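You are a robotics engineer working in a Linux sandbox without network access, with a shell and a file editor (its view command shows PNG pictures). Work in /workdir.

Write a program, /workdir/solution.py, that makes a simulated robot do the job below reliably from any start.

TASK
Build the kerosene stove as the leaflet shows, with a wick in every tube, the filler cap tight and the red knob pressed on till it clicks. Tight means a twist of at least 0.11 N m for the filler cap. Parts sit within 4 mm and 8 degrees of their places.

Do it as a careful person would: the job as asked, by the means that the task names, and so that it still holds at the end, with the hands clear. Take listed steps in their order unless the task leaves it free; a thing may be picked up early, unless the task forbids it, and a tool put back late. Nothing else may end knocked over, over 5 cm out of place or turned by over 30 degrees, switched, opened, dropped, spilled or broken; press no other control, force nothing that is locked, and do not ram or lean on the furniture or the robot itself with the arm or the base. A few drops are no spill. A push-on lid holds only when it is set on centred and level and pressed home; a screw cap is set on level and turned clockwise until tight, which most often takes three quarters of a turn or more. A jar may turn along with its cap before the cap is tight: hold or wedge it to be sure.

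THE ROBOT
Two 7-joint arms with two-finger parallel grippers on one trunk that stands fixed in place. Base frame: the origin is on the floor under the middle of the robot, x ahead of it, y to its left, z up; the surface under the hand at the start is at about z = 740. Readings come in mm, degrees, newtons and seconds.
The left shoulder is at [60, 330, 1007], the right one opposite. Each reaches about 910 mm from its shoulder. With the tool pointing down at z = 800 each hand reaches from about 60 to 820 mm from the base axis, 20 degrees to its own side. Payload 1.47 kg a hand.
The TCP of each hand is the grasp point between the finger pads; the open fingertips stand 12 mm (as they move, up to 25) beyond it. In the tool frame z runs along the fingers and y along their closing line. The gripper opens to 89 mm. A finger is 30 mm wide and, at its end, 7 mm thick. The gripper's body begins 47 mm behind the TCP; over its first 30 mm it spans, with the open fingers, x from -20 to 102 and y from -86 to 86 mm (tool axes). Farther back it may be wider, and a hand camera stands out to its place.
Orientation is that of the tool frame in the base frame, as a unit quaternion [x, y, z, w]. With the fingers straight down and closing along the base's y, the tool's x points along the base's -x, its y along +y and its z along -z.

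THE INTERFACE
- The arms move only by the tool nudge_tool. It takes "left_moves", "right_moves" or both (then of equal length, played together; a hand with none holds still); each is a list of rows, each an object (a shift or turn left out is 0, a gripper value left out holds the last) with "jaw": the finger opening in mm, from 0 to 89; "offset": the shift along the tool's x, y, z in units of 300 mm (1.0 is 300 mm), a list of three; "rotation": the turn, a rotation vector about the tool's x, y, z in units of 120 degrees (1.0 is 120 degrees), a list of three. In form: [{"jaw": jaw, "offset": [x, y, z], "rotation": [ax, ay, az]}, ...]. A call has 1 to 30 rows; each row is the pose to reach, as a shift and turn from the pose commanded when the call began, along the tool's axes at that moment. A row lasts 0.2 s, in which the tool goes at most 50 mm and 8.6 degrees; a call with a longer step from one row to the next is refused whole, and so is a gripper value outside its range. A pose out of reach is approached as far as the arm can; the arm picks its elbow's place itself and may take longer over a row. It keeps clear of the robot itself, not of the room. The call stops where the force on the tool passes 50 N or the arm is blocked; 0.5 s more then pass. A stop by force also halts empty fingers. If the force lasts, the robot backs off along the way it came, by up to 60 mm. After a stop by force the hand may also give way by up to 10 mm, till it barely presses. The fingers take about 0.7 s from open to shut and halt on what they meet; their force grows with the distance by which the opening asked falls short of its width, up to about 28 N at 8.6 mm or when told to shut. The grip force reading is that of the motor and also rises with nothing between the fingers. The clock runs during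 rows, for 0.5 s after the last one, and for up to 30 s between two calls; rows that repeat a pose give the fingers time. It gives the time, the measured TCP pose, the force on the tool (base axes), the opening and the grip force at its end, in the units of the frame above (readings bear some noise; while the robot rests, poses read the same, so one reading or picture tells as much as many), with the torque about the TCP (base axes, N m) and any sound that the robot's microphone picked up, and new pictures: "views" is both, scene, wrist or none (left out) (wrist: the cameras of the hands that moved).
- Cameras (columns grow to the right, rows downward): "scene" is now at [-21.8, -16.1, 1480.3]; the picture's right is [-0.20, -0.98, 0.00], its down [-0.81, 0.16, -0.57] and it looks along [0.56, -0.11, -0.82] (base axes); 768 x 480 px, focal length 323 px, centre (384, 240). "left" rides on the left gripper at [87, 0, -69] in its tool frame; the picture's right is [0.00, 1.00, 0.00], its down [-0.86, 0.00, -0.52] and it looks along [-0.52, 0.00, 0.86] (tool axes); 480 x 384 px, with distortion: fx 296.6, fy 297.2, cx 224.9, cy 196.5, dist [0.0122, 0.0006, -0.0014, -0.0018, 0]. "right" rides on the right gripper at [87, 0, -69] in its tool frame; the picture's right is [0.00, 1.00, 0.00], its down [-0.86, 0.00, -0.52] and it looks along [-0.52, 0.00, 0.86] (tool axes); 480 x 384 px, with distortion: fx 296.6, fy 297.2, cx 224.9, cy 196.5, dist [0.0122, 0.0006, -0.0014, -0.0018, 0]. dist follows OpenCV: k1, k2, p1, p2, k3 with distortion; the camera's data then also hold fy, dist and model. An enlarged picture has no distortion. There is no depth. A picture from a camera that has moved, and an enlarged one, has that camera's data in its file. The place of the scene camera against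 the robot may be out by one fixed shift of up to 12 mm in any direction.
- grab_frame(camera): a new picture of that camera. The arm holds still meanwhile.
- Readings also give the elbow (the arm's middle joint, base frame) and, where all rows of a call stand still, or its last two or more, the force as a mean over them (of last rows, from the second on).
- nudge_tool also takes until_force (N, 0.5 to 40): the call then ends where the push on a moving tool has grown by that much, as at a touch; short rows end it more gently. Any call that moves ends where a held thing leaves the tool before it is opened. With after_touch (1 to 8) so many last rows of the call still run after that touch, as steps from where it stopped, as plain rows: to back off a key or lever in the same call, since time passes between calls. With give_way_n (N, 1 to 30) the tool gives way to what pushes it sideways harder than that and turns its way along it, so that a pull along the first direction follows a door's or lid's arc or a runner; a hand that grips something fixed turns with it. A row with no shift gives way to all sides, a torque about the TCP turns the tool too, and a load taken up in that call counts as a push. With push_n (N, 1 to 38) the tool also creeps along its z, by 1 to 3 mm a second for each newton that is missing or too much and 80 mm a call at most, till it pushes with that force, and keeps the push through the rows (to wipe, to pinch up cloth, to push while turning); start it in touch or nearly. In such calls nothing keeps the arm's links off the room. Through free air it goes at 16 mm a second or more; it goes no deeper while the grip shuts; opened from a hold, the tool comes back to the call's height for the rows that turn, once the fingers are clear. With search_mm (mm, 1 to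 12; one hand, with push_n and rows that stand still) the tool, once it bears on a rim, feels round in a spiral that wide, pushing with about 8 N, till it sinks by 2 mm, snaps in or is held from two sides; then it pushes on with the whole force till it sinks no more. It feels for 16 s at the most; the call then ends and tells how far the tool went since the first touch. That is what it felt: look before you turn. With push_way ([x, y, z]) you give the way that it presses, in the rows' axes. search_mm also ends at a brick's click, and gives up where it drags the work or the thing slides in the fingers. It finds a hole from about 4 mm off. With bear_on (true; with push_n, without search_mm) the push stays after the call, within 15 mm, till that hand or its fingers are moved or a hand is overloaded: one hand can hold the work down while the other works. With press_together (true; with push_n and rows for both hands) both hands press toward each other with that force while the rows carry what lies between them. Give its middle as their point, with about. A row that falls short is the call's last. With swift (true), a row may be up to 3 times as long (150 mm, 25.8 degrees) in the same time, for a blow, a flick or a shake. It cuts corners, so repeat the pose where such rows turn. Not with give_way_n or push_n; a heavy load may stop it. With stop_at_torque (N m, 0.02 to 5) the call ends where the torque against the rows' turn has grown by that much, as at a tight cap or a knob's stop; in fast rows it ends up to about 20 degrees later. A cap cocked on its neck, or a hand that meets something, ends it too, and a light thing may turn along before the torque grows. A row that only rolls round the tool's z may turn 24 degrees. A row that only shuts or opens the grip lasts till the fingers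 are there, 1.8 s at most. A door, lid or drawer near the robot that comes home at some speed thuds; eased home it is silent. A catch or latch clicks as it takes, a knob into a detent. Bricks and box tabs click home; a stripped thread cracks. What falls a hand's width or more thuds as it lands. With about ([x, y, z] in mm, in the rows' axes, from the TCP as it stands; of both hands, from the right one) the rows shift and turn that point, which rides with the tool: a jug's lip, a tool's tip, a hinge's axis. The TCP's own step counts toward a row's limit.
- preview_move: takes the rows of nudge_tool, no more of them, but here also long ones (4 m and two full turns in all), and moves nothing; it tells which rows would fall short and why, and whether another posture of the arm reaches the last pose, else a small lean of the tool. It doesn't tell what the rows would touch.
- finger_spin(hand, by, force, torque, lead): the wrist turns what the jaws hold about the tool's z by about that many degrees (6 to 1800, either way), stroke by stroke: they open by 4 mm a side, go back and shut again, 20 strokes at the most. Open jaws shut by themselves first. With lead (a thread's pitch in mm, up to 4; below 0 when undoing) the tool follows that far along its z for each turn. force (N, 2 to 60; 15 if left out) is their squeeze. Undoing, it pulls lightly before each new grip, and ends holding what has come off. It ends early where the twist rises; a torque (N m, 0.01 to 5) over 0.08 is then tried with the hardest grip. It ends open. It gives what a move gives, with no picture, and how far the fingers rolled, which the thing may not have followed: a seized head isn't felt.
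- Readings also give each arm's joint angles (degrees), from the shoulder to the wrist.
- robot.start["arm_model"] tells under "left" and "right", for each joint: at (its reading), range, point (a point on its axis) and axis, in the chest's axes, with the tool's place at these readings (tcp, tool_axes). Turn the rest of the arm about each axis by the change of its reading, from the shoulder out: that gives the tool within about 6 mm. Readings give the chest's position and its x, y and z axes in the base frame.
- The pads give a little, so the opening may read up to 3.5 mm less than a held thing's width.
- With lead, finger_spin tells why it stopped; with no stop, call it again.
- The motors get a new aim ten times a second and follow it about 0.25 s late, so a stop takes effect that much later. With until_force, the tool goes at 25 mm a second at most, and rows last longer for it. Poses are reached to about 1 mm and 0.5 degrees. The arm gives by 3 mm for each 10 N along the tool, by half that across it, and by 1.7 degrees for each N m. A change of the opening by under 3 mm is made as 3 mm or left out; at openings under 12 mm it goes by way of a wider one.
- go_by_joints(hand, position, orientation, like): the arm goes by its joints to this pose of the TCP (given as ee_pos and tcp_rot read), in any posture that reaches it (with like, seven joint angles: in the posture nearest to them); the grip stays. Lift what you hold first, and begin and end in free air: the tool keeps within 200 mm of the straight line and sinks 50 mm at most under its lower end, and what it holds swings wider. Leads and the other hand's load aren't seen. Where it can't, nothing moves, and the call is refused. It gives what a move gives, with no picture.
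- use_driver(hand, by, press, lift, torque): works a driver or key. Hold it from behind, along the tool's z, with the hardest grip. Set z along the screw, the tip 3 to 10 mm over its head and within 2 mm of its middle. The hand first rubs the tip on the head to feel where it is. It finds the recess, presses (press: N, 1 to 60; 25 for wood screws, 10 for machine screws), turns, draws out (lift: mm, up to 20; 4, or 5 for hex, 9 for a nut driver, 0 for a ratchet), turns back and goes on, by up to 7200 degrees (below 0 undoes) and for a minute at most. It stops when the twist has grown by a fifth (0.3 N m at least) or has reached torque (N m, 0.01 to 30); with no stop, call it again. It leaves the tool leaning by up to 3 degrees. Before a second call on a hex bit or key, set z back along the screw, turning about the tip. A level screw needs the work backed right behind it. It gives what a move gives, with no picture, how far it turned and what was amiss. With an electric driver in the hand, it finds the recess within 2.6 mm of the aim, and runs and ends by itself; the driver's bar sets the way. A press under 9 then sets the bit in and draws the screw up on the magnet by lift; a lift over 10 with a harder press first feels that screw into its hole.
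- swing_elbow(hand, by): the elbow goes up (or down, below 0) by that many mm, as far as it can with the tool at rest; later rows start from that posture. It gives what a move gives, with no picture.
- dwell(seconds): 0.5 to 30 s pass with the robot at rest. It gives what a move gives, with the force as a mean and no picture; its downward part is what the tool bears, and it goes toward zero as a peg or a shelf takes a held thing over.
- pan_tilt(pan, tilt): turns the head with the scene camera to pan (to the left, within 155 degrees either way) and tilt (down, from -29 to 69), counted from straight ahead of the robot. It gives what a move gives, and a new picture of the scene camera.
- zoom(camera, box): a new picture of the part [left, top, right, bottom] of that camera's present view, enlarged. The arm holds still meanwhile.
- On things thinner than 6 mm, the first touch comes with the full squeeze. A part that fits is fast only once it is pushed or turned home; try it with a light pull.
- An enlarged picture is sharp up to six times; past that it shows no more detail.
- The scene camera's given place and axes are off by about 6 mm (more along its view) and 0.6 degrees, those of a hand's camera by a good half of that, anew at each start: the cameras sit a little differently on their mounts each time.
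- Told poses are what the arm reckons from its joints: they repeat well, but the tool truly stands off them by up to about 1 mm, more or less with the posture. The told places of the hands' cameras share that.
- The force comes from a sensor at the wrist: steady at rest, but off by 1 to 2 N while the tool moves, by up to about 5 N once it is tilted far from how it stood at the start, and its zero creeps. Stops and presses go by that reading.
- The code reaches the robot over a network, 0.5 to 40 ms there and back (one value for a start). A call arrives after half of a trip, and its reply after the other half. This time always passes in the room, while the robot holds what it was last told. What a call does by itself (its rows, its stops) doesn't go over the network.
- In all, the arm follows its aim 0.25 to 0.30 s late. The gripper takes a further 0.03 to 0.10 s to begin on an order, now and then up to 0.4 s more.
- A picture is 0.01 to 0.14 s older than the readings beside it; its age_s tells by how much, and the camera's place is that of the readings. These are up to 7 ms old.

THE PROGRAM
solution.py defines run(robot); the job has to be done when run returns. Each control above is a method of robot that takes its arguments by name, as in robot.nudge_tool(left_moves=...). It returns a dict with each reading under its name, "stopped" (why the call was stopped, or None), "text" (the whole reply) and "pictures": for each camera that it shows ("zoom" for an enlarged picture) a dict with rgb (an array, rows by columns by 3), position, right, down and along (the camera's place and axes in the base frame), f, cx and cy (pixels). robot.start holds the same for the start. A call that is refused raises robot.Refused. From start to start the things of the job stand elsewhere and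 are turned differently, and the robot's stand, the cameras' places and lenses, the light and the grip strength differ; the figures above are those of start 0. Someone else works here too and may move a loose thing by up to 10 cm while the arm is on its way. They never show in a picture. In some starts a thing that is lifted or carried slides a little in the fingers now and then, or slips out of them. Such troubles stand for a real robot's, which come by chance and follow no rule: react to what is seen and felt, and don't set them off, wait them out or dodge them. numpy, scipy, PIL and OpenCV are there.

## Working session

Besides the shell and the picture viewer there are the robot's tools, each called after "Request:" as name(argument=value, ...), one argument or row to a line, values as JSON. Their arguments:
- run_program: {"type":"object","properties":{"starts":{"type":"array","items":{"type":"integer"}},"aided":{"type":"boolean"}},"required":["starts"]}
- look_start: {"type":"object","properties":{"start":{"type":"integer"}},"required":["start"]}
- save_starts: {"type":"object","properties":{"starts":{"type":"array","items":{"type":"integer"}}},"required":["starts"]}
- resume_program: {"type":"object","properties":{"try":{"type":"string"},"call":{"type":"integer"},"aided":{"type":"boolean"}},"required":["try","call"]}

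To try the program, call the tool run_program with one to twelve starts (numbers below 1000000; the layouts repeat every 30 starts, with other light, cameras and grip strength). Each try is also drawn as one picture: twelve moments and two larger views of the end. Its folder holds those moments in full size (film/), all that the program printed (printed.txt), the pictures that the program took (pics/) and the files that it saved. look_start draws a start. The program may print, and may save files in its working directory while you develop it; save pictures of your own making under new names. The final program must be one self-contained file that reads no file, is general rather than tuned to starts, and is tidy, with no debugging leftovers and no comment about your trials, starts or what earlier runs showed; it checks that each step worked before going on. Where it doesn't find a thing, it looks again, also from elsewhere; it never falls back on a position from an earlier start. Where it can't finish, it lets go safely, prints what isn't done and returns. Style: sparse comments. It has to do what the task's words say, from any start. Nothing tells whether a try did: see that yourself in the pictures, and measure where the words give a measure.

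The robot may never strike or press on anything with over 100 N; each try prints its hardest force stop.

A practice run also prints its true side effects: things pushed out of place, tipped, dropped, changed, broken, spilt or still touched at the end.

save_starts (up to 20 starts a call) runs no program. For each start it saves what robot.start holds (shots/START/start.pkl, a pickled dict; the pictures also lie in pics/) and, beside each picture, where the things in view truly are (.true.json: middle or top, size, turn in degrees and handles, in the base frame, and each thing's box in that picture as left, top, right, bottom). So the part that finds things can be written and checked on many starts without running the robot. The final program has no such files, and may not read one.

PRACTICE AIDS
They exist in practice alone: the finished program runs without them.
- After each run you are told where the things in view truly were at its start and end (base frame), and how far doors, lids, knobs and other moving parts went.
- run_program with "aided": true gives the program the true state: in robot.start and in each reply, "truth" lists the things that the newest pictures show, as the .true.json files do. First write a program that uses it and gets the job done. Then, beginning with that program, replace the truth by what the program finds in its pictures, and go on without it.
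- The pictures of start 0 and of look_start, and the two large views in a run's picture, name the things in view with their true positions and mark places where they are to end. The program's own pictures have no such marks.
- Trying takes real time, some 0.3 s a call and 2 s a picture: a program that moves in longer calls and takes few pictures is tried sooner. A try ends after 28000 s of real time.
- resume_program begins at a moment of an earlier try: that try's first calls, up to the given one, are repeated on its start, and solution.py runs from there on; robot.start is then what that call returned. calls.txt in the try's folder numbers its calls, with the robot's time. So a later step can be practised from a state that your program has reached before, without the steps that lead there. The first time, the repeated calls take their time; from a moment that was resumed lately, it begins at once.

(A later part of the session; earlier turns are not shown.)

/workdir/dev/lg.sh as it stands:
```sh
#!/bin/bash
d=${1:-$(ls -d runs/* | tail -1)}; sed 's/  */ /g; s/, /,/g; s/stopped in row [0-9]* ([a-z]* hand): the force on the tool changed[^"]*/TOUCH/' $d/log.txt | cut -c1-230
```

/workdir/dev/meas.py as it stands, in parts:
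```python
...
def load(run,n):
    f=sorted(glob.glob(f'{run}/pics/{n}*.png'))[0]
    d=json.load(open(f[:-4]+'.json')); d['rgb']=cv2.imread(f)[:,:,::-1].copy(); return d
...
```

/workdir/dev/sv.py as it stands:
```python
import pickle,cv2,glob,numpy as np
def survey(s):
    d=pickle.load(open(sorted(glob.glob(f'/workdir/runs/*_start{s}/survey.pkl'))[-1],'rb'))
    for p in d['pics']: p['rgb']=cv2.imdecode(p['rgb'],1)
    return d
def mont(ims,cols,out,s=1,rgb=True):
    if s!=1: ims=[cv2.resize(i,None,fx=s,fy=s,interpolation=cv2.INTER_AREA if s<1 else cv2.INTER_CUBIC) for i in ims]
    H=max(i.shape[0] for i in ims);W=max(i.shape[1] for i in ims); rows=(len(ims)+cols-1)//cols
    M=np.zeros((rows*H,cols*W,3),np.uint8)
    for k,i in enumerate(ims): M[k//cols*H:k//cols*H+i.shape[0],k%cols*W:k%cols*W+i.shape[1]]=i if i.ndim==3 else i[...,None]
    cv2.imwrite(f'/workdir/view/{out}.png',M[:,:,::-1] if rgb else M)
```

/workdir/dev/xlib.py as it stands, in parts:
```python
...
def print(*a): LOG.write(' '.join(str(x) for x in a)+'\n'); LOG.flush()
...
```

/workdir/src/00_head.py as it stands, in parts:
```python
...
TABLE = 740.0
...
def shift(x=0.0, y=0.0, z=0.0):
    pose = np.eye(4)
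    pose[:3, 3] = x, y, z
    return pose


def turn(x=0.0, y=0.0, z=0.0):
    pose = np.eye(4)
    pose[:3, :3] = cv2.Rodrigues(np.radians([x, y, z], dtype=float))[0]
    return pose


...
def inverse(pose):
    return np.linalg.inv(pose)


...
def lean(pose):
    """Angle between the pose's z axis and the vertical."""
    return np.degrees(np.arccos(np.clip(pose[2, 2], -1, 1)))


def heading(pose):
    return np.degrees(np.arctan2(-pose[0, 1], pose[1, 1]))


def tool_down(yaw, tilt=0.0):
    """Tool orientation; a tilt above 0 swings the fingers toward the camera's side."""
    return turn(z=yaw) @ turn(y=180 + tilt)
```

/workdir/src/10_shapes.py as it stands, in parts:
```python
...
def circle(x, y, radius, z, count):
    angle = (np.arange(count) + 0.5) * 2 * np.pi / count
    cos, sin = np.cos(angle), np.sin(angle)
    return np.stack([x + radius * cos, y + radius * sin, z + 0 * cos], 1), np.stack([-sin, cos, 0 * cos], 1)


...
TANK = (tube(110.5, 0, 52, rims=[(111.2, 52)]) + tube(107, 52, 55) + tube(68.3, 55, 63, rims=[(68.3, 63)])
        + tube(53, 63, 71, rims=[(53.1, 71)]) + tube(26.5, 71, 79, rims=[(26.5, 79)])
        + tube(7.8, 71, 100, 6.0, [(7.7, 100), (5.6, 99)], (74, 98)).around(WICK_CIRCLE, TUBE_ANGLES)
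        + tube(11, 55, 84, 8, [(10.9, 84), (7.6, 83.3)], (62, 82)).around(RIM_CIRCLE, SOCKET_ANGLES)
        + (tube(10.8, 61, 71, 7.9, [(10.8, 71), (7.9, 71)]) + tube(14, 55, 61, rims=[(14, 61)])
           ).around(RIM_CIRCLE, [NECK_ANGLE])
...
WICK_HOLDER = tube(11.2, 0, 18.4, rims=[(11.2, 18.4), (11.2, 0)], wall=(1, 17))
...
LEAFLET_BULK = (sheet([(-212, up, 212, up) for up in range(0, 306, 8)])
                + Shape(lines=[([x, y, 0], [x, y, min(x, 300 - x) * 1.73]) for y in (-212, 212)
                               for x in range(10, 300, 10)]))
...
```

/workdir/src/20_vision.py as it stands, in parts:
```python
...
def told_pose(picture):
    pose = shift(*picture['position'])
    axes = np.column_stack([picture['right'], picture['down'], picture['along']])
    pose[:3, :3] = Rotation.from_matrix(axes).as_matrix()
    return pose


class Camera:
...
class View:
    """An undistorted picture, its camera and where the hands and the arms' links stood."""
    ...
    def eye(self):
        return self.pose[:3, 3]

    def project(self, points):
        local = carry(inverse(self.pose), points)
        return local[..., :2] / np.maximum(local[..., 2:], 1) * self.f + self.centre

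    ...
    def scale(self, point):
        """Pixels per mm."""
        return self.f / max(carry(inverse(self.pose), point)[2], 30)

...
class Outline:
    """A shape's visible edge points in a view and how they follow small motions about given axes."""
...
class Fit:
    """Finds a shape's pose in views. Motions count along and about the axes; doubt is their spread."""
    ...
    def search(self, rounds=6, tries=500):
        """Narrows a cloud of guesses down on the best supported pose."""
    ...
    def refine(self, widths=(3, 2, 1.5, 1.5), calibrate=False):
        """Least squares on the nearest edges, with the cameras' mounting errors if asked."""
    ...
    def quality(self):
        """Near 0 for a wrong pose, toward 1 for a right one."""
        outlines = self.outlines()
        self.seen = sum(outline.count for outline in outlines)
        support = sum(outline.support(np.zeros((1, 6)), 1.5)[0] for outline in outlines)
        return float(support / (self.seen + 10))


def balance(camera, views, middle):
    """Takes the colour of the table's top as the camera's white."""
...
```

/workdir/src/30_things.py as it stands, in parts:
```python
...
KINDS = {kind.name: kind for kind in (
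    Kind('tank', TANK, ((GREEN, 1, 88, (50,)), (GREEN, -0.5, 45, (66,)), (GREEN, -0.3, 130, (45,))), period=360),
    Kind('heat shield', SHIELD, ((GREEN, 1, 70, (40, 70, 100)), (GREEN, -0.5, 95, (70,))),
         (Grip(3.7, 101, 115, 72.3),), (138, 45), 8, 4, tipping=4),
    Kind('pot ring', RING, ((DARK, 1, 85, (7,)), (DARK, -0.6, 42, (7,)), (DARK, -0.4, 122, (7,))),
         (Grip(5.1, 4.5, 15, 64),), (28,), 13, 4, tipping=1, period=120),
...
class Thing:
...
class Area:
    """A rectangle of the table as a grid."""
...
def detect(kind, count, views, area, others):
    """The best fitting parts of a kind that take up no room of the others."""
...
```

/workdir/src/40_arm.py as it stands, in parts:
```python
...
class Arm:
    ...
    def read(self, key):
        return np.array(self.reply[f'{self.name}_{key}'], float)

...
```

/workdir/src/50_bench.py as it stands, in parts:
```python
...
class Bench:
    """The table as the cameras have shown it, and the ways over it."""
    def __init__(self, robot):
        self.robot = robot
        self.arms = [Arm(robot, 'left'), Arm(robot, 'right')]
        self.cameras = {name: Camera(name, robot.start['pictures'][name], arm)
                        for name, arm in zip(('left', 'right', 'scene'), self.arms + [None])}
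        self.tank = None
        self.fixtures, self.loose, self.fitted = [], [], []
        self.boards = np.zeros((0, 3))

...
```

```bash
cd /workdir; for s in 64 76; do bash dev/lg.sh runs/013_start$s | grep -n -B8 -A2 'left the tool' | cut -c1-200| head -40; grep -c '====' runs/013_start$s/log.txt; done; bash dev/lg.sh runs/013_start64 | grep -E '====|TROUBLE'; bash dev/lg.sh runs/013_start76 | grep -E '====|TROUBLE' | tail -8
```

```text
531- play20 t 812.6 l [435.4,354.7,848.2] y-100 l0 F [-0.2,0.5,0.5] Tz 0.01 w 25.6 q [-43,-8,39,145,8,41,69] 
532- fit68 refit q 0.54 [('l',90,0.46),('s',52,0.68)] at [435.66 354.25 748.97] d [ 1.22 -0.13 0.02] rot [-0.1 0.3 0. ] lean 0.3 sd [0.49 0.6 0.45 0.38 0.26]
533- play3 t 815.1 l [437.4,354.5,848.4] y-100 l0 F [-0.3,0.5,0.6] Tz 0.01 w 25.6 q [-43,-7,39,145,7,41,70] 
534- play10 t 817.9 l [436.8,353.9,809.0] y-100 l0 F [-0.2,0.6,0.7] Tz 0.02 w 25.6 q [-43,0,40,147,0,33,75] 
535- play3 t 819.7 l [436.9,353.9,809.2] y-100 l0 F [-0.3,0.7,0.7] Tz 0.02 w 10.1 q [-43,0,40,147,0,33,75] 
536- play5 t 821.5 l [437.3,354.6,850.1] y-100 l0 F [-0.4,0.7,0.4] Tz 0.01 w 10.1 q [-42,-8,38,145,7,41,70] 
537-deliver cost 0.1 rise 0.0 spin 140
538- travel left at 936 back 0 to [512.66 -35.11 916.07]
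539: play20 t 826.0 l [498.2,38.5,936.3] y-136 l0 F [-0.3,0.4,0.6] Tz 0.02 w 0.0 q [-16,20,56,106,-19,63,91] ['heard: thud','stopped in row 13 (left hand): the held thing left the tool; the commanded 
540:TROUBLE stopped in row 13 (left hand): the held thing left the tool; the commanded pose is now the measured one
541- play6 t 828.0 l [498.2,38.2,986.4] y-136 l0 F [-0.4,0.8,0.6] Tz 0.0 w 0.0 q [-17,17,57,100,-15,70,88] 
542- play6 t 830.0 r [329.9,-370.0,1199.6] y90 l0 F [0.0,0.1,-0.4] Tz 0.01 w 39.6 q [-6,-32,0,107,0,105,82] 
12
635-plan leg cost 3.1 right lean 0 wind 43 43 open 30 level 103
636- preview every row is in reach
637- travel right at 981 back 0 to [ 494.93 -278.2 930.84]
638- play25 t 885.2 r [494.7,-278.0,930.8] y50 l0 F [0.3,0.6,0.0] Tz 0.0 w 29.6 q [-1,-3,8,127,0,56,136] 
639- fit138 refit q 0.76 [('r',116,0.7),('s',118,0.82)] at [ 494.35 -278.31 748.38] d [-0.59 -0.11 -0.25] rot [ 0.1 0.2 -0. ] lean 0.2 sd [0.59 0.57 0.45 0.13 0.17]
640- play3 t 887.6 r [494.8,-278.0,929.7] y50 l0 F [0.5,0.5,0.2] Tz 0.0 w 29.6 q [-1,-3,8,127,0,56,136] 
641- play14 t 891.1 r [495.1,-278.0,875.0] y50 l0 F [0.3,0.8,0.0] Tz 0.0 w 29.6 q [-1,1,8,131,0,47,137] 
642- play3 t 892.9 r [495.2,-278.2,875.0] y50 l0 F [0.5,0.6,0.0] Tz -0.01 w 14.0 q [-1,1,8,131,0,47,136] 
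643: play6 t 894.7 r [494.9,-279.1,925.1] y50 l0 F [0.0,0.5,-0.3] Tz -0.02 w 0.0 q [-1,-3,8,127,0,55,135] ['stopped in row 6 (right hand): the held thing left the tool; the commanded pose is now the m
644:TROUBLE stopped in row 6 (right hand): the held thing left the tool; the commanded pose is now the measured one
645- play6 t 896.6 l [330.1,369.9,1200.8] y-90 l0 F [-0.4,0.2,-0.5] Tz -0.03 w 16.8 q [4,-33,-7,107,-4,105,87] 
646- play6 t 898.6 r [494.8,-279.0,975.3] y50 l0 F [0.3,0.3,0.0] Tz -0.02 w 0.0 q [-1,-6,8,122,1,64,135] 
20
==== red knob t 234 cpu 98
==== filler cap t 292 cpu 101
TROUBLE the filler cap is not where it was
==== wick t 522 cpu 123
==== wick t 568 cpu 126
==== wick t 604 cpu 130
==== wick t 640 cpu 133
==== wick t 688 cpu 138
==== wick t 725 cpu 141
==== wick t 762 cpu 145
==== wick t 805 cpu 149
TROUBLE stopped in row 13 (left hand): the held thing left the tool; the commanded pose is now the measured one
==== wick t 1132 cpu 197
TROUBLE no wick is to be seen
==== wick t 1447 cpu 245
TROUBLE no wick is to be seen
TROUBLE no wick is to be seen
TROUBLE no wick is to be seen
==== flame spreader t 718 cpu 124
==== outer sleeve t 750 cpu 127
==== heat shield t 793 cpu 131
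==== leg t 838 cpu 136
==== leg t 876 cpu 139
TROUBLE stopped in row 6 (right hand): the held thing left the tool; the commanded pose is now the measured one
==== leg t 1016 cpu 150
==== pot ring t 1063 cpu 154
```

```bash
cd /workdir; cat > dev/off.py <<'E'
import sys,glob,time,json,os; sys.path.insert(0,'/workdir/dev')
from sv import *
OFFLINE=True
for f in sorted(glob.glob('/workdir/src/[0-9]*.py')): exec(compile(open(f).read(),f,'exec'))
class FakeArm:
    pose=np.eye(4)
def rundir(s): return sorted(glob.glob(f'/workdir/runs/{s}*' if '_' in str(s) else f'/workdir/runs/*_start{s}'))[-1]
def picture(f):
    p=json.load(open(f[:-4]+'.json')); p['rgb']=cv2.imread(f)[...,::-1].copy(); return p
def cameras(d):
    return {n:Camera(n,picture(f'{d}/pics/000_{n}.png'),FakeArm() if n!='scene' else None) for n in ('left','right','scene')}
def draw(fit,v,z=2,pad=20,size=None):
    o=Outline(v,fit.shape,fit.pose,fit.axes,fit.others,3,fit.slips.get(v,np.zeros(2)))
    if not o.count: return np.zeros((10,10,3),np.uint8)
    lo=np.maximum(o.pixels.min(0)-pad,0).astype(int); hi=np.minimum(o.pixels.max(0)+pad,v.size).astype(int)
    if size: z=size/max(hi-lo)
    im=cv2.resize((v.image[lo[1]:hi[1],lo[0]:hi[0]]**1.5*255).astype(np.uint8),None,fx=z,fy=z,interpolation=cv2.INTER_CUBIC)
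    for q in o.pixels: cv2.circle(im,tuple(np.round((q-lo+.5)*z-.5).astype(int).tolist()),1 if z>2.5 else 0,(255,0,255),-1)
    return im
E
cat > dev/t8.py <<'E'
exec(open('/workdir/dev/off.py').read())
d=rundir(61); cams=cameras(d)
MOUNT = shift(87, 0, -69) @ turn(y=-31.1) @ turn(z=90)
far=np.array([[0,900,1500.]])
def view(n,c):
    p=picture(f'{d}/pics/{n:03d}_zoom.png')
    return View(p,cams[c],[(told_pose(p)@inverse(MOUNT),88.) if c!='scene' else (shift(330,370,1150)@tool_down(-90),88.)],far)
whole=[view(7,'scene')]; scene=[view(n,'scene') for n in range(8,14)]
close=[view(n,'left') for n in (21,26,29)]+[view(n,'right') for n in (44,48,52)]
balance(cams['scene'],whole,(520,0))
tank=detect(KINDS['tank'],1,scene,Area((200,-550),(950,550),3),[])[0]
print(tank.pose[:3,3],heading(tank.pose))
pose = shift(*tank.pose[:2, 3], TABLE) @ turn(z=heading(tank.pose))
first = Fit(TANK, pose, pose, [9, 9, 0, 0, 0, 1], close).search()
print(first.change,first.quality())
for v in close:
    f=Fit(TANK, pose, pose, [9, 9, 0, 0, 0, 1], [v]).search(); print(f.change,f.quality())
fit = Fit(TANK, first.pose, first.pose @ shift(z=80), [6, 6, 0, 0, 0, 1], close).refine((8, 6, 4, 3, 2, 1.5), True)
print(fit.change,fit.quality())
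mont([draw(fit,v,size=400) for v in close],3,'a')
E
python3 dev/t8.py; python3 -c "
import json
print([ (t['centre'],t['yaw']) for t in json.load(open('/workdir/shots/1/pics/000_scene.true.json'))['things'] if t['name']=='stove tank'])"
```

```text
tank [(0.82, 0.74)]
[483.03  59.89 740.93] -170.12481154241766
[ 5.63 -9.75  0.   -0.   -0.   -1.16] 0.2500548670649398
[11.62 -4.17 -0.   -0.   -0.   -0.82] 0.6969538381897907
[  4.87 -10.41  -0.     0.    -0.    -1.12] 0.7263910708220108
[ 1.39 -2.07 -0.    0.   -0.   -0.89] 0.6652868170487253
[-1.41 -2.48  0.    0.    0.   -0.73] 0.7966593952922078
[ 6.04 -9.14 -0.    0.    0.   -0.94] 0.7503859576056985
[10.09 -0.08 -0.   -0.    0.   -0.9 ] 0.7532464952489293
[ 0.52 -0.23  0.   -0.   -0.    0.04] 0.36754203565192944
[([476.0, 62.0, 790.0], -81.0)]
```

View /workdir/view/a.png

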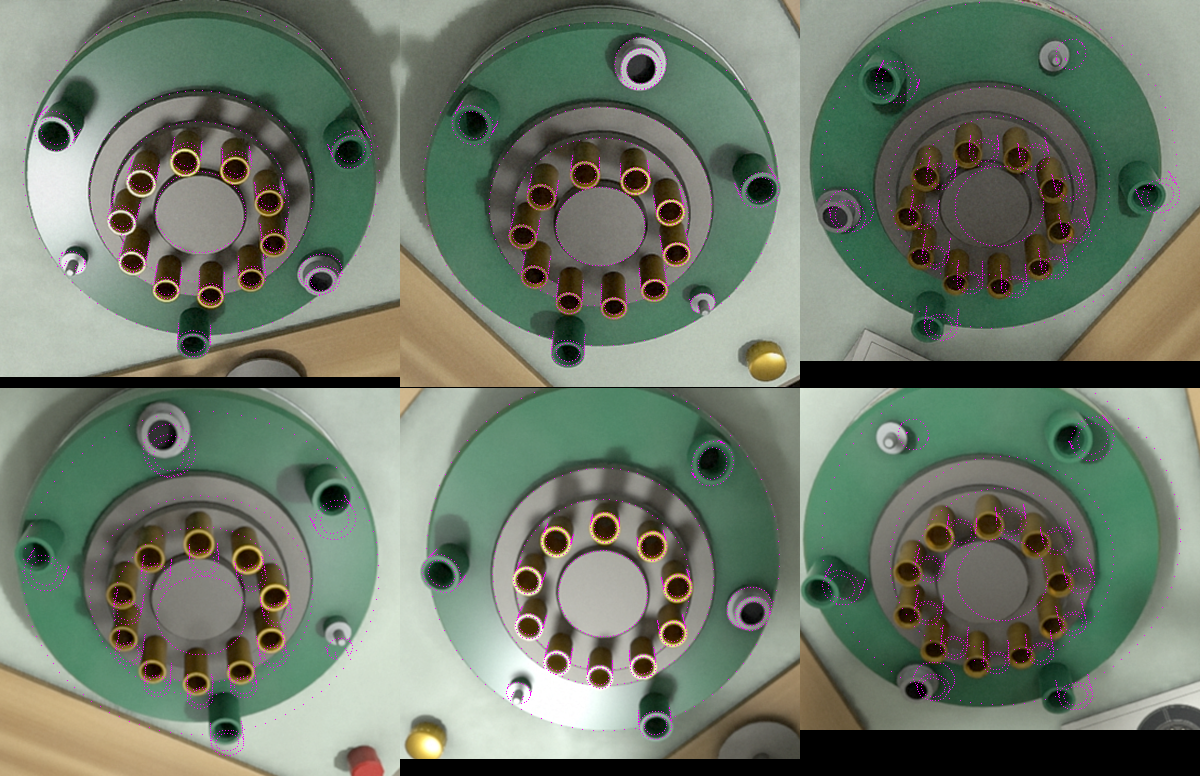

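Request:
run_program(
  starts=[42,43,44,45,46,47,48,49,50,51,52,53],
)

```text
start 42: the program ran to its end; ended at 129 s after 58 calls; force stops 0; side effects: none; picture: runs/014_start42/film.png
truly, at the start (base frame, mm): stove tank middle [615.0, 10.0, 790.0], turned -90.0 degrees; wick middle [463.0, 399.0, 776.0], turned -87.0 degrees; wick middle [465.0, 359.0, 776.0], turned -87.0 degrees; wick middle [466.0, 319.0, 776.0], turned -87.0 degrees; wick middle [468.0, 279.0, 776.0], turned -87.0 degrees; wick middle [470.0, 239.0, 776.0], turned -87.0 degrees; wick middle [505.0, 401.0, 776.0], turned -87.0 degrees; wick middle [507.0, 361.0, 776.0], turned -87.0 degrees; wick middle [508.0, 321.0, 776.0], turned -87.0 degrees; wick middle [510.0, 281.0, 776.0], turned -87.0 degrees; wick middle [512.0, 241.0, 776.0], turned -87.0 degrees; inner sleeve middle [739.0, -183.0, 791.0], turned -17.0 degrees; outer sleeve middle [428.0, -278.0, 799.0], turned 105.0 degrees; heat shield middle [767.0, -341.0, 804.0], turned 61.0 degrees; flame spreader middle [604.0, -193.0, 762.0], turned -89.0 degrees; stove leg middle [441.0, -186.0, 818.0], turned -89.0 degrees
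truly, at the end (base frame, mm): stove tank middle [615.0, 10.0, 790.0], turned -90.0 degrees; wick middle [463.0, 399.0, 776.0], turned -87.0 degrees; wick middle [465.0, 359.0, 776.0], turned -87.0 degrees; wick middle [466.0, 319.0, 776.0], turned -87.0 degrees; wick middle [468.0, 279.0, 776.0], turned -87.0 degrees; wick middle [470.0, 239.0, 776.0], turned -87.0 degrees; wick middle [505.0, 401.0, 776.0], turned -87.0 degrees; wick middle [507.0, 361.0, 776.0], turned -87.0 degrees; wick middle [508.0, 321.0, 776.0], turned -87.0 degrees; wick middle [510.0, 281.0, 776.0], turned -87.0 degrees; wick middle [512.0, 241.0, 776.0], turned -87.0 degrees; inner sleeve middle [739.0, -183.0, 791.0], turned -17.0 degrees; outer sleeve middle [428.0, -278.0, 799.0], turned 105.0 degrees; heat shield middle [767.0, -341.0, 804.0], turned 61.0 degrees; flame spreader middle [604.0, -193.0, 762.0], turned -89.0 degrees; stove leg middle [441.0, -186.0, 818.0], turned -89.0 degrees
[]

start 43: the program ran to its end; ended at 130 s after 60 calls; force stops 0; side effects: none; picture: runs/014_start43/film.png
truly, at the start (base frame, mm): stove tank middle [520.0, 13.0, 790.0], turned -82.0 degrees; wick middle [345.0, 405.0, 776.0], turned -90.0 degrees; wick middle [345.0, 365.0, 776.0], turned -90.0 degrees; wick middle [345.0, 325.0, 776.0], turned -90.0 degrees; wick middle [345.0, 285.0, 776.0], turned -90.0 degrees; wick middle [345.0, 245.0, 776.0], turned -90.0 degrees; wick middle [387.0, 405.0, 776.0], turned -90.0 degrees; wick middle [387.0, 365.0, 776.0], turned -90.0 degrees; wick middle [387.0, 325.0, 776.0], turned -90.0 degrees; wick middle [387.0, 285.0, 776.0], turned -90.0 degrees; wick middle [387.0, 245.0, 776.0], turned -90.0 degrees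; inner sleeve middle [371.0, -415.0, 791.0], turned 61.0 degrees; outer sleeve middle [349.0, -277.0, 799.0], turned 159.0 degrees; heat shield middle [616.0, -411.0, 804.0], turned 45.0 degrees; flame spreader middle [513.0, -190.0, 762.0], turned -90.0 degrees; stove leg middle [350.0, -180.0, 818.0], turned -90.0 degrees
truly, at the end (base frame, mm): stove tank middle [520.0, 13.0, 790.0], turned -82.0 degrees; wick middle [345.0, 405.0, 776.0], turned -90.0 degrees; wick middle [345.0, 365.0, 776.0], turned -90.0 degrees; wick middle [345.0, 325.0, 776.0], turned -90.0 degrees; wick middle [345.0, 285.0, 776.0], turned -90.0 degrees; wick middle [345.0, 245.0, 776.0], turned -90.0 degrees; wick middle [387.0, 405.0, 776.0], turned -90.0 degrees; wick middle [387.0, 365.0, 776.0], turned -90.0 degrees; wick middle [387.0, 325.0, 776.0], turned -90.0 degrees; wick middle [387.0, 285.0, 776.0], turned -90.0 degrees; wick middle [387.0, 245.0, 776.0], turned -90.0 degrees; inner sleeve middle [371.0, -415.0, 791.0], turned 61.0 degrees; outer sleeve middle [349.0, -277.0, 799.0], turned 159.0 degrees; heat shield middle [616.0, -411.0, 804.0], turned 45.0 degrees; flame spreader middle [513.0, -190.0, 762.0], turned -90.0 degrees; stove leg middle [350.0, -180.0, 818.0], turned -90.0 degrees
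[]

start 44: the program ran to its end; ended at 128 s after 60 calls; force stops 0; side effects: none; picture: runs/014_start44/film.png
truly, at the start (base frame, mm): stove tank middle [419.0, 50.0, 790.0], turned -94.0 degrees; wick middle [231.0, 436.0, 776.0], turned -87.0 degrees; wick middle [234.0, 396.0, 776.0], turned -87.0 degrees; wick middle [236.0, 356.0, 776.0], turned -87.0 degrees; wick middle [238.0, 317.0, 776.0], turned -87.0 degrees; wick middle [240.0, 277.0, 776.0], turned -87.0 degrees; wick middle [273.0, 439.0, 776.0], turned -87.0 degrees; wick middle [275.0, 399.0, 776.0], turned -87.0 degrees; wick middle [278.0, 359.0, 776.0], turned -87.0 degrees; wick middle [280.0, 319.0, 776.0], turned -87.0 degrees; wick middle [282.0, 279.0, 776.0], turned -87.0 degrees; inner sleeve middle [636.0, -127.0, 782.0], turned -42.0 degrees; outer sleeve middle [251.0, -318.0, 799.0], turned 163.0 degrees; heat shield middle [523.0, -287.0, 806.0], turned 177.0 degrees; flame spreader middle [413.0, -140.0, 762.0], turned -90.0 degrees; stove leg middle [250.0, -130.0, 818.0], turned -90.0 degrees
truly, at the end (base frame, mm): stove tank middle [419.0, 50.0, 790.0], turned -94.0 degrees; wick middle [231.0, 436.0, 776.0], turned -87.0 degrees; wick middle [234.0, 396.0, 776.0], turned -87.0 degrees; wick middle [236.0, 356.0, 776.0], turned -87.0 degrees; wick middle [238.0, 317.0, 776.0], turned -87.0 degrees; wick middle [240.0, 277.0, 776.0], turned -87.0 degrees; wick middle [273.0, 439.0, 776.0], turned -87.0 degrees; wick middle [275.0, 399.0, 776.0], turned -87.0 degrees; wick middle [278.0, 359.0, 776.0], turned -87.0 degrees; wick middle [280.0, 319.0, 776.0], turned -87.0 degrees; wick middle [282.0, 279.0, 776.0], turned -87.0 degrees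; inner sleeve middle [636.0, -127.0, 782.0], turned -42.0 degrees; outer sleeve middle [251.0, -318.0, 799.0], turned 163.0 degrees; heat shield middle [523.0, -287.0, 806.0], turned 177.0 degrees; flame spreader middle [413.0, -140.0, 762.0], turned -90.0 degrees; stove leg middle [250.0, -130.0, 818.0], turned -90.0 degrees
[]

start 45: the program ran to its end; ended at 124 s after 58 calls; force stops 0; side effects: none; picture: runs/014_start45/film.png
truly, at the start (base frame, mm): stove tank middle [402.0, 70.0, 790.0], turned -87.0 degrees; wick middle [245.0, 455.0, 776.0], turned -90.0 degrees; wick middle [245.0, 415.0, 776.0], turned -90.0 degrees; wick middle [245.0, 375.0, 776.0], turned -90.0 degrees; wick middle [245.0, 335.0, 776.0], turned -90.0 degrees; wick middle [245.0, 295.0, 776.0], turned -90.0 degrees; wick middle [287.0, 455.0, 776.0], turned -90.0 degrees; wick middle [287.0, 415.0, 776.0], turned -90.0 degrees; wick middle [287.0, 375.0, 776.0], turned -90.0 degrees; wick middle [287.0, 335.0, 776.0], turned -90.0 degrees; wick middle [287.0, 295.0, 776.0], turned -90.0 degrees; inner sleeve middle [563.0, -149.0, 790.0], turned 148.0 degrees; outer sleeve middle [308.0, -277.0, 799.0], turned 162.0 degrees; heat shield middle [507.0, -365.0, 804.0], turned -173.0 degrees; flame spreader middle [413.0, -140.0, 762.0], turned -90.0 degrees; stove leg middle [250.0, -130.0, 818.0], turned -90.0 degrees
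truly, at the end (base frame, mm): stove tank middle [402.0, 70.0, 790.0], turned -87.0 degrees; wick middle [245.0, 455.0, 776.0], turned -90.0 degrees; wick middle [245.0, 415.0, 776.0], turned -90.0 degrees; wick middle [245.0, 375.0, 776.0], turned -90.0 degrees; wick middle [245.0, 335.0, 776.0], turned -90.0 degrees; wick middle [245.0, 295.0, 776.0], turned -90.0 degrees; wick middle [287.0, 455.0, 776.0], turned -90.0 degrees; wick middle [287.0, 415.0, 776.0], turned -90.0 degrees; wick middle [287.0, 375.0, 776.0], turned -90.0 degrees; wick middle [287.0, 335.0, 776.0], turned -90.0 degrees; wick middle [287.0, 295.0, 776.0], turned -90.0 degrees; inner sleeve middle [563.0, -149.0, 790.0], turned 148.0 degrees; outer sleeve middle [308.0, -277.0, 799.0], turned 162.0 degrees; heat shield middle [507.0, -365.0, 804.0], turned -173.0 degrees; flame spreader middle [413.0, -140.0, 762.0], turned -90.0 degrees; stove leg middle [250.0, -130.0, 818.0], turned -90.0 degrees
[]

start 46: the program ran to its end; ended at 107 s after 54 calls; force stops 0; side effects: none; picture: runs/014_start46/film.png
truly, at the start (base frame, mm): stove tank middle [615.0, -90.0, 790.0], turned -90.0 degrees; wick middle [428.0, 283.0, 776.0], turned -84.0 degrees; wick middle [432.0, 243.0, 776.0], turned -84.0 degrees; wick middle [436.0, 203.0, 776.0], turned -84.0 degrees; wick middle [440.0, 163.0, 776.0], turned -84.0 degrees; wick middle [443.0, 124.0, 776.0], turned -84.0 degrees; wick middle [470.0, 287.0, 776.0], turned -84.0 degrees; wick middle [473.0, 247.0, 776.0], turned -84.0 degrees; wick middle [477.0, 207.0, 776.0], turned -84.0 degrees; wick middle [481.0, 168.0, 776.0], turned -84.0 degrees; wick middle [485.0, 128.0, 776.0], turned -84.0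 degrees; inner sleeve middle [710.0, -290.0, 791.0], turned -90.0 degrees; outer sleeve middle [458.0, -449.0, 799.0], turned 57.0 degrees; heat shield middle [715.0, -474.0, 806.0], turned -145.0 degrees; flame spreader middle [613.0, -290.0, 762.0], turned -90.0 degrees; stove leg middle [450.0, -280.0, 818.0], turned -90.0 degrees
truly, at the end (base frame, mm): stove tank middle [615.0, -90.0, 790.0], turned -90.0 degrees; wick middle [428.0, 283.0, 776.0], turned -84.0 degrees; wick middle [432.0, 243.0, 776.0], turned -84.0 degrees; wick middle [436.0, 203.0, 776.0], turned -84.0 degrees; wick middle [440.0, 163.0, 776.0], turned -84.0 degrees; wick middle [443.0, 124.0, 776.0], turned -84.0 degrees; wick middle [470.0, 287.0, 776.0], turned -84.0 degrees; wick middle [473.0, 247.0, 776.0], turned -84.0 degrees; wick middle [477.0, 207.0, 776.0], turned -84.0 degrees; wick middle [481.0, 168.0, 776.0], turned -84.0 degrees; wick middle [485.0, 128.0, 776.0], turned -84.0 degrees; inner sleeve middle [710.0, -290.0, 791.0], turned -90.0 degrees; outer sleeve middle [458.0, -449.0, 799.0], turned 57.0 degrees; heat shield middle [715.0, -474.0, 806.0], turned -145.0 degrees; flame spreader middle [613.0, -290.0, 762.0], turned -90.0 degrees; stove leg middle [450.0, -280.0, 818.0], turned -90.0 degrees
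[]

start 47: the program ran to its end; ended at 127 s after 58 calls; force stops 0; side effects: none; picture: runs/014_start47/film.png
truly, at the start (base frame, mm): stove tank middle [570.0, 58.0, 790.0], turned -180.0 degrees; wick middle [378.0, 430.0, 776.0], turned -87.0 degrees; wick middle [380.0, 390.0, 776.0], turned -87.0 degrees; wick middle [382.0, 350.0, 776.0], turned -87.0 degrees; wick middle [385.0, 310.0, 776.0], turned -87.0 degrees; wick middle [387.0, 271.0, 776.0], turned -87.0 degrees; wick middle [420.0, 433.0, 776.0], turned -87.0 degrees; wick middle [422.0, 393.0, 776.0], turned -87.0 degrees; wick middle [424.0, 353.0, 776.0], turned -87.0 degrees; wick middle [427.0, 313.0, 776.0], turned -87.0 degrees; wick middle [429.0, 273.0, 776.0], turned -87.0 degrees; inner sleeve middle [739.0, -132.0, 788.0], turned 125.0 degrees; outer sleeve middle [420.0, -301.0, 799.0], turned 41.0 degrees; heat shield middle [688.0, -297.0, 806.0], turned -82.0 degrees; flame spreader middle [578.0, -142.0, 762.0], turned -84.0 degrees; stove leg middle [415.0, -149.0, 818.0], turned -84.0 degrees
truly, at the end (base frame, mm): stove tank middle [570.0, 58.0, 790.0], turned -180.0 degrees; wick middle [378.0, 430.0, 776.0], turned -87.0 degrees; wick middle [380.0, 390.0, 776.0], turned -87.0 degrees; wick middle [382.0, 350.0, 776.0], turned -87.0 degrees; wick middle [385.0, 310.0, 776.0], turned -87.0 degrees; wick middle [387.0, 271.0, 776.0], turned -87.0 degrees; wick middle [420.0, 433.0, 776.0], turned -87.0 degrees; wick middle [422.0, 393.0, 776.0], turned -87.0 degrees; wick middle [424.0, 353.0, 776.0], turned -87.0 degrees; wick middle [427.0, 313.0, 776.0], turned -87.0 degrees; wick middle [429.0, 273.0, 776.0], turned -87.0 degrees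; inner sleeve middle [739.0, -132.0, 788.0], turned 125.0 degrees; outer sleeve middle [420.0, -301.0, 799.0], turned 41.0 degrees; heat shield middle [688.0, -297.0, 806.0], turned -82.0 degrees; flame spreader middle [578.0, -142.0, 762.0], turned -84.0 degrees; stove leg middle [415.0, -149.0, 818.0], turned -84.0 degrees
[]

start 48: the program ran to its end; ended at 131 s after 61 calls; force stops 0; side effects: none; picture: runs/014_start48/film.png
truly, at the start (base frame, mm): stove tank middle [458.0, 74.0, 790.0], turned -92.0 degrees; wick middle [242.0, 462.0, 776.0], turned -92.0 degrees; wick middle [241.0, 422.0, 776.0], turned -92.0 degrees; wick middle [240.0, 382.0, 776.0], turned -92.0 degrees; wick middle [239.0, 342.0, 776.0], turned -92.0 degrees; wick middle [237.0, 302.0, 776.0], turned -92.0 degrees; wick middle [284.0, 460.0, 776.0], turned -92.0 degrees; wick middle [283.0, 420.0, 776.0], turned -92.0 degrees; wick middle [282.0, 380.0, 776.0], turned -92.0 degrees; wick middle [281.0, 340.0, 776.0], turned -92.0 degrees; wick middle [279.0, 300.0, 776.0], turned -92.0 degrees; inner sleeve middle [512.0, -109.0, 791.0], turned 22.0 degrees; outer sleeve middle [241.0, -241.0, 799.0], turned 5.0 degrees; heat shield middle [429.0, -344.0, 806.0], turned 131.0 degrees; flame spreader middle [416.0, -180.0, 762.0], turned 14.0 degrees; stove leg middle [250.0, -130.0, 818.0], turned -90.0 degrees
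truly, at the end (base frame, mm): stove tank middle [458.0, 74.0, 790.0], turned -92.0 degrees; wick middle [242.0, 462.0, 776.0], turned -92.0 degrees; wick middle [241.0, 422.0, 776.0], turned -92.0 degrees; wick middle [240.0, 382.0, 776.0], turned -92.0 degrees; wick middle [239.0, 342.0, 776.0], turned -92.0 degrees; wick middle [237.0, 302.0, 776.0], turned -92.0 degrees; wick middle [284.0, 460.0, 776.0], turned -92.0 degrees; wick middle [283.0, 420.0, 776.0], turned -92.0 degrees; wick middle [282.0, 380.0, 776.0], turned -92.0 degrees; wick middle [281.0, 340.0, 776.0], turned -92.0 degrees; wick middle [279.0, 300.0, 776.0], turned -92.0 degrees; inner sleeve middle [512.0, -109.0, 791.0], turned 22.0 degrees; outer sleeve middle [241.0, -241.0, 799.0], turned 5.0 degrees; heat shield middle [429.0, -344.0, 806.0], turned 131.0 degrees; flame spreader middle [416.0, -180.0, 762.0], turned 14.0 degrees; stove leg middle [250.0, -130.0, 818.0], turned -90.0 degrees
['outer sleeve']

start 49: the program ran to its end; ended at 126 s after 58 calls; force stops 0; side effects: none; picture: runs/014_start49/film.png
truly, at the start (base frame, mm): stove tank middle [531.0, 7.0, 790.0], turned 15.0 degrees; wick middle [395.0, 405.0, 776.0], turned -90.0 degrees; wick middle [395.0, 365.0, 776.0], turned -90.0 degrees; wick middle [395.0, 325.0, 776.0], turned -90.0 degrees; wick middle [395.0, 285.0, 776.0], turned -90.0 degrees; wick middle [395.0, 245.0, 776.0], turned -90.0 degrees; wick middle [437.0, 405.0, 776.0], turned -90.0 degrees; wick middle [437.0, 365.0, 776.0], turned -90.0 degrees; wick middle [437.0, 325.0, 776.0], turned -90.0 degrees; wick middle [437.0, 285.0, 776.0], turned -90.0 degrees; wick middle [437.0, 245.0, 776.0], turned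 -90.0 degrees; inner sleeve middle [772.0, -154.0, 782.0], turned 60.0 degrees; outer sleeve middle [441.0, -447.0, 797.0], turned -64.0 degrees; heat shield middle [637.0, -358.0, 806.0], turned 16.0 degrees; flame spreader middle [563.0, -190.0, 762.0], turned -90.0 degrees; stove leg middle [400.0, -180.0, 818.0], turned -90.0 degrees
truly, at the end (base frame, mm): stove tank middle [531.0, 7.0, 790.0], turned 15.0 degrees; wick middle [395.0, 405.0, 776.0], turned -90.0 degrees; wick middle [395.0, 365.0, 776.0], turned -90.0 degrees; wick middle [395.0, 325.0, 776.0], turned -90.0 degrees; wick middle [395.0, 285.0, 776.0], turned -90.0 degrees; wick middle [395.0, 245.0, 776.0], turned -90.0 degrees; wick middle [437.0, 405.0, 776.0], turned -90.0 degrees; wick middle [437.0, 365.0, 776.0], turned -90.0 degrees; wick middle [437.0, 325.0, 776.0], turned -90.0 degrees; wick middle [437.0, 285.0, 776.0], turned -90.0 degrees; wick middle [437.0, 245.0, 776.0], turned -90.0 degrees; inner sleeve middle [772.0, -154.0, 782.0], turned 60.0 degrees; outer sleeve middle [441.0, -447.0, 797.0], turned -64.0 degrees; heat shield middle [637.0, -358.0, 806.0], turned 16.0 degrees; flame spreader middle [563.0, -190.0, 762.0], turned -90.0 degrees; stove leg middle [400.0, -180.0, 818.0], turned -90.0 degrees
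[]

start 50: the program ran to its end; ended at 128 s after 59 calls; force stops 0; side effects: none; picture: runs/014_start50/film.png
truly, at the start (base frame, mm): stove tank middle [410.0, 67.0, 790.0], turned -90.0 degrees; wick middle [256.0, 468.0, 776.0], turned -97.0 degrees; wick middle [251.0, 428.0, 776.0], turned -97.0 degrees; wick middle [246.0, 388.0, 776.0], turned -97.0 degrees; wick middle [242.0, 348.0, 776.0], turned -97.0 degrees; wick middle [237.0, 309.0, 776.0], turned -97.0 degrees; wick middle [297.0, 463.0, 776.0], turned -97.0 degrees; wick middle [293.0, 423.0, 776.0], turned -97.0 degrees; wick middle [288.0, 383.0, 776.0], turned -97.0 degrees; wick middle [284.0, 344.0, 776.0], turned -97.0 degrees; wick middle [279.0, 304.0, 776.0], turned -97.0 degrees; inner sleeve middle [577.0, 0.0, 782.0], turned 166.0 degrees; outer sleeve middle [256.0, -289.0, 799.0], turned -177.0 degrees; heat shield middle [499.0, -357.0, 805.0], turned -128.0 degrees; flame spreader middle [413.0, -140.0, 762.0], turned -90.0 degrees; stove leg middle [250.0, -130.0, 818.0], turned -90.0 degrees
truly, at the end (base frame, mm): stove tank middle [410.0, 67.0, 790.0], turned -90.0 degrees; wick middle [256.0, 468.0, 776.0], turned -97.0 degrees; wick middle [251.0, 428.0, 776.0], turned -97.0 degrees; wick middle [246.0, 388.0, 776.0], turned -97.0 degrees; wick middle [242.0, 348.0, 776.0], turned -97.0 degrees; wick middle [237.0, 309.0, 776.0], turned -97.0 degrees; wick middle [297.0, 463.0, 776.0], turned -97.0 degrees; wick middle [293.0, 423.0, 776.0], turned -97.0 degrees; wick middle [288.0, 383.0, 776.0], turned -97.0 degrees; wick middle [284.0, 344.0, 776.0], turned -97.0 degrees; wick middle [279.0, 304.0, 776.0], turned -97.0 degrees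; inner sleeve middle [577.0, 0.0, 782.0], turned 166.0 degrees; outer sleeve middle [256.0, -289.0, 799.0], turned -177.0 degrees; heat shield middle [499.0, -357.0, 805.0], turned -128.0 degrees; flame spreader middle [413.0, -140.0, 762.0], turned -90.0 degrees; stove leg middle [250.0, -130.0, 818.0], turned -90.0 degrees
[]

start 51: the program ran to its end; ended at 125 s after 59 calls; force stops 0; side effects: none; picture: runs/014_start51/film.png
truly, at the start (base frame, mm): stove tank middle [468.0, -29.0, 790.0], turned -90.0 degrees; wick middle [308.0, 362.0, 776.0], turned -91.0 degrees; wick middle [307.0, 322.0, 776.0], turned -91.0 degrees; wick middle [306.0, 282.0, 776.0], turned -91.0 degrees; wick middle [305.0, 242.0, 776.0], turned -91.0 degrees; wick middle [304.0, 202.0, 776.0], turned -91.0 degrees; wick middle [350.0, 361.0, 776.0], turned -91.0 degrees; wick middle [349.0, 321.0, 776.0], turned -91.0 degrees; wick middle [348.0, 281.0, 776.0], turned -91.0 degrees; wick middle [347.0, 241.0, 776.0], turned -91.0 degrees; wick middle [346.0, 201.0, 776.0], turned -91.0 degrees; inner sleeve middle [559.0, -262.0, 791.0], turned -90.0 degrees; outer sleeve middle [294.0, -386.0, 799.0], turned 27.0 degrees; heat shield middle [531.0, -423.0, 806.0], turned 75.0 degrees; flame spreader middle [465.0, -253.0, 762.0], turned 32.0 degrees; stove leg middle [295.0, -225.0, 818.0], turned -90.0 degrees
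truly, at the end (base frame, mm): stove tank middle [468.0, -29.0, 790.0], turned -90.0 degrees; wick middle [308.0, 362.0, 776.0], turned -91.0 degrees; wick middle [307.0, 322.0, 776.0], turned -91.0 degrees; wick middle [306.0, 282.0, 776.0], turned -91.0 degrees; wick middle [305.0, 242.0, 776.0], turned -91.0 degrees; wick middle [304.0, 202.0, 776.0], turned -91.0 degrees; wick middle [350.0, 361.0, 776.0], turned -91.0 degrees; wick middle [349.0, 321.0, 776.0], turned -91.0 degrees; wick middle [348.0, 281.0, 776.0], turned -91.0 degrees; wick middle [347.0, 241.0, 776.0], turned -91.0 degrees; wick middle [346.0, 201.0, 776.0], turned -91.0 degrees; inner sleeve middle [559.0, -262.0, 791.0], turned -90.0 degrees; outer sleeve middle [294.0, -386.0, 799.0], turned 27.0 degrees; heat shield middle [531.0, -423.0, 806.0], turned 75.0 degrees; flame spreader middle [465.0, -253.0, 762.0], turned 32.0 degrees; stove leg middle [295.0, -225.0, 818.0], turned -90.0 degrees
[]

start 52: the program ran to its end; ended at 121 s after 58 calls; force stops 0; side effects: none; picture: runs/014_start52/film.png
truly, at the start (base frame, mm): stove tank middle [526.0, 48.0, 790.0], turned -83.0 degrees; wick middle [418.0, 454.0, 776.0], turned -90.0 degrees; wick middle [418.0, 414.0, 776.0], turned -90.0 degrees; wick middle [418.0, 374.0, 776.0], turned -90.0 degrees; wick middle [418.0, 334.0, 776.0], turned -90.0 degrees; wick middle [418.0, 294.0, 776.0], turned -90.0 degrees; wick middle [460.0, 454.0, 776.0], turned -90.0 degrees; wick middle [460.0, 414.0, 776.0], turned -90.0 degrees; wick middle [460.0, 374.0, 776.0], turned -90.0 degrees; wick middle [460.0, 334.0, 776.0], turned -90.0 degrees; wick middle [460.0, 294.0, 776.0], turned -90.0 degrees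; inner sleeve middle [735.0, -29.0, 782.0], turned -130.0 degrees; outer sleeve middle [433.0, -386.0, 798.0], turned -3.0 degrees; heat shield middle [654.0, -350.0, 805.0], turned -163.0 degrees; flame spreader middle [563.0, -140.0, 762.0], turned -90.0 degrees; stove leg middle [400.0, -130.0, 818.0], turned -90.0 degrees
truly, at the end (base frame, mm): stove tank middle [526.0, 48.0, 790.0], turned -83.0 degrees; wick middle [418.0, 454.0, 776.0], turned -90.0 degrees; wick middle [418.0, 414.0, 776.0], turned -90.0 degrees; wick middle [418.0, 374.0, 776.0], turned -90.0 degrees; wick middle [418.0, 334.0, 776.0], turned -90.0 degrees; wick middle [418.0, 294.0, 776.0], turned -90.0 degrees; wick middle [460.0, 454.0, 776.0], turned -90.0 degrees; wick middle [460.0, 414.0, 776.0], turned -90.0 degrees; wick middle [460.0, 374.0, 776.0], turned -90.0 degrees; wick middle [460.0, 334.0, 776.0], turned -90.0 degrees; wick middle [460.0, 294.0, 776.0], turned -90.0 degrees; inner sleeve middle [735.0, -29.0, 782.0], turned -130.0 degrees; outer sleeve middle [433.0, -386.0, 798.0], turned -3.0 degrees; heat shield middle [654.0, -350.0, 805.0], turned -163.0 degrees; flame spreader middle [563.0, -140.0, 762.0], turned -90.0 degrees; stove leg middle [400.0, -130.0, 818.0], turned -90.0 degrees
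['wick']

start 53: the program ran to its end; ended at 122 s after 58 calls; force stops 0; side effects: none; picture: runs/014_start53/film.png
truly, at the start (base frame, mm): stove tank middle [505.0, 125.0, 790.0], turned -90.0 degrees; wick middle [295.0, 505.0, 776.0], turned -90.0 degrees; wick middle [295.0, 465.0, 776.0], turned -90.0 degrees; wick middle [295.0, 425.0, 776.0], turned -90.0 degrees; wick middle [295.0, 385.0, 776.0], turned -90.0 degrees; wick middle [295.0, 345.0, 776.0], turned -90.0 degrees; wick middle [337.0, 505.0, 776.0], turned -90.0 degrees; wick middle [337.0, 465.0, 776.0], turned -90.0 degrees; wick middle [337.0, 425.0, 776.0], turned -90.0 degrees; wick middle [337.0, 385.0, 776.0], turned -90.0 degrees; wick middle [337.0, 345.0, 776.0], turned -90.0 degrees; inner sleeve middle [692.0, -36.0, 782.0], turned -11.0 degrees; outer sleeve middle [286.0, -266.0, 799.0], turned -27.0 degrees; heat shield middle [554.0, -312.0, 804.0], turned -150.0 degrees; flame spreader middle [456.0, -94.0, 762.0], turned -90.0 degrees; stove leg middle [293.0, -84.0, 818.0], turned -90.0 degrees
truly, at the end (base frame, mm): stove tank middle [505.0, 125.0, 790.0], turned -90.0 degrees; wick middle [295.0, 505.0, 776.0], turned -90.0 degrees; wick middle [295.0, 465.0, 776.0], turned -90.0 degrees; wick middle [295.0, 425.0, 776.0], turned -90.0 degrees; wick middle [295.0, 385.0, 776.0], turned -90.0 degrees; wick middle [295.0, 345.0, 776.0], turned -90.0 degrees; wick middle [337.0, 505.0, 776.0], turned -90.0 degrees; wick middle [337.0, 465.0, 776.0], turned -90.0 degrees; wick middle [337.0, 425.0, 776.0], turned -90.0 degrees; wick middle [337.0, 385.0, 776.0], turned -90.0 degrees; wick middle [337.0, 345.0, 776.0], turned -90.0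 degrees; inner sleeve middle [692.0, -36.0, 782.0], turned -11.0 degrees; outer sleeve middle [286.0, -266.0, 799.0], turned -27.0 degrees; heat shield middle [554.0, -312.0, 804.0], turned -150.0 degrees; flame spreader middle [456.0, -94.0, 762.0], turned -90.0 degrees; stove leg middle [293.0, -84.0, 818.0], turned -90.0 degrees
[]
```

```bash
cd /workdir; cat >> dev/off.py <<'E'
def dumps(d):
    out=[]
    with open(f'{d}/dump.pkl','rb') as f:
        while True:
            try: out.append(pickle.load(f))
            except EOFError: return out
def things_of(rows):
    shapes={'leaflet':LEAFLET_BULK}
    return [Thing(n,KINDS[n].shape,p,KINDS[n],seat=s) if n in KINDS else Thing(n,shapes.get(n,WICK_HOLDER),p) for n,p,s in rows]
def notes(s,tag='bench'):
    """list of (bench, views) as noted in a run"""
    d=rundir(s); D=dumps(d); files=sorted(glob.glob(f'{d}/pics/*_zoom.png')); meta={m[0]:m for t,m in D if t=='view'}
    files=files[len(files)-len(meta):]
    for t,n in D:
        if t!=tag: continue
        cams=cameras(d)
        for k,c in cams.items(): c.error,c.white=n['cameras'][k]
        b=Bench.__new__(Bench); b.cameras=cams; b.arms=[]; b.boards=n['boards']; b.tank=Thing('tank',TANK,n['tank'],KINDS['tank'])
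        b.loose,b.fitted,b.fixtures=(things_of(n[g]) for g in ('loose','fitted','fixtures'))
        vs=[]
        for i in n['views']:
            v=View(picture(files[i-1]),cams[meta[i][1]],*meta[i][2:4]); v.number=i; vs.append(v)
        yield b,vs
def crop(v,point,r,size=150):
    c=v.project(point); h=int(r*v.scale(point))
    return cv2.resize(cv2.getRectSubPix(((v.rgb/255)**.75*255).astype(np.uint8),(2*h,2*h),tuple(map(float,c))),(size,size),interpolation=cv2.INTER_AREA if 2*h>size else cv2.INTER_CUBIC)
def label(im,t):
    im=np.ascontiguousarray(im); cv2.putText(im,str(t),(2,11),0,.4,(255,255,0),1); return im
E
cat > dev/t9.py <<'E'
exec(open('/workdir/dev/off.py').read())
ims=[]
for s in map(int,sys.argv[1:]):
    for b,vs in notes(s,'close'):
        P=[p for p in b.loose if p.name in('red knob','filler cap')]
        for k,p in enumerate(P):
            for v in vs[3*k:3*k+3]: ims.append(label(crop(v,p.middle,24,105),f'{s} l{lean(p.pose):.0f}'))
mont(ims,12,'a')
E
python3 dev/t9.py $(seq 42 53); grep -h 'noted close' runs/014*/log.txt | tr -d '\n' | sed 's/noted close mem//g; s/VmHWM//g; s/\\[tn]//g'; echo; grep -h -E '^(outer sleeve|wick) ' runs/014_start{48,52}/log.txt
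```

```text
 [':  370356 kB'] [':  337420 kB'] [':  355928 kB'] [':  335360 kB'] [':  358940 kB'] [':  337232 kB'] [':  345492 kB'] [':  338644 kB'] [':  349224 kB'] [':  337072 kB'] [':  339040 kB'] [':  331108 kB']
outer sleeve [(0.34, 0.46), (0.33, 0.07), (0.3, 0.08), (0.28, 0.11), (0.28, 0.14)]
wick [(0.6, 0.6), (0.59, 0.58), (0.59, 0.54), (0.57, 0.61), (0.56, 0.59), (0.54, 0.52), (0.53, 0.52), (0.51, 0.51), (0.51, 0.54), (0.49, 0.46), (0.49, 0.28), (0.48, 0.27), (0.47, 0.42), (0.44, 0.4)]
outer sleeve [(0.55, 0.54)]
wick [(0.43, 0.74), (0.43, 0.68), (0.38, 0.6), (0.38, 0.64), (0.37, 0.68), (0.37, 0.62), (0.36, 0.01), (0.36, 0.03), (0.36, -0.01), (0.35, 0.65), (0.35, -0.01), (0.35, 0.05), (0.34, 0.01), (0.34, 0.62)]
```

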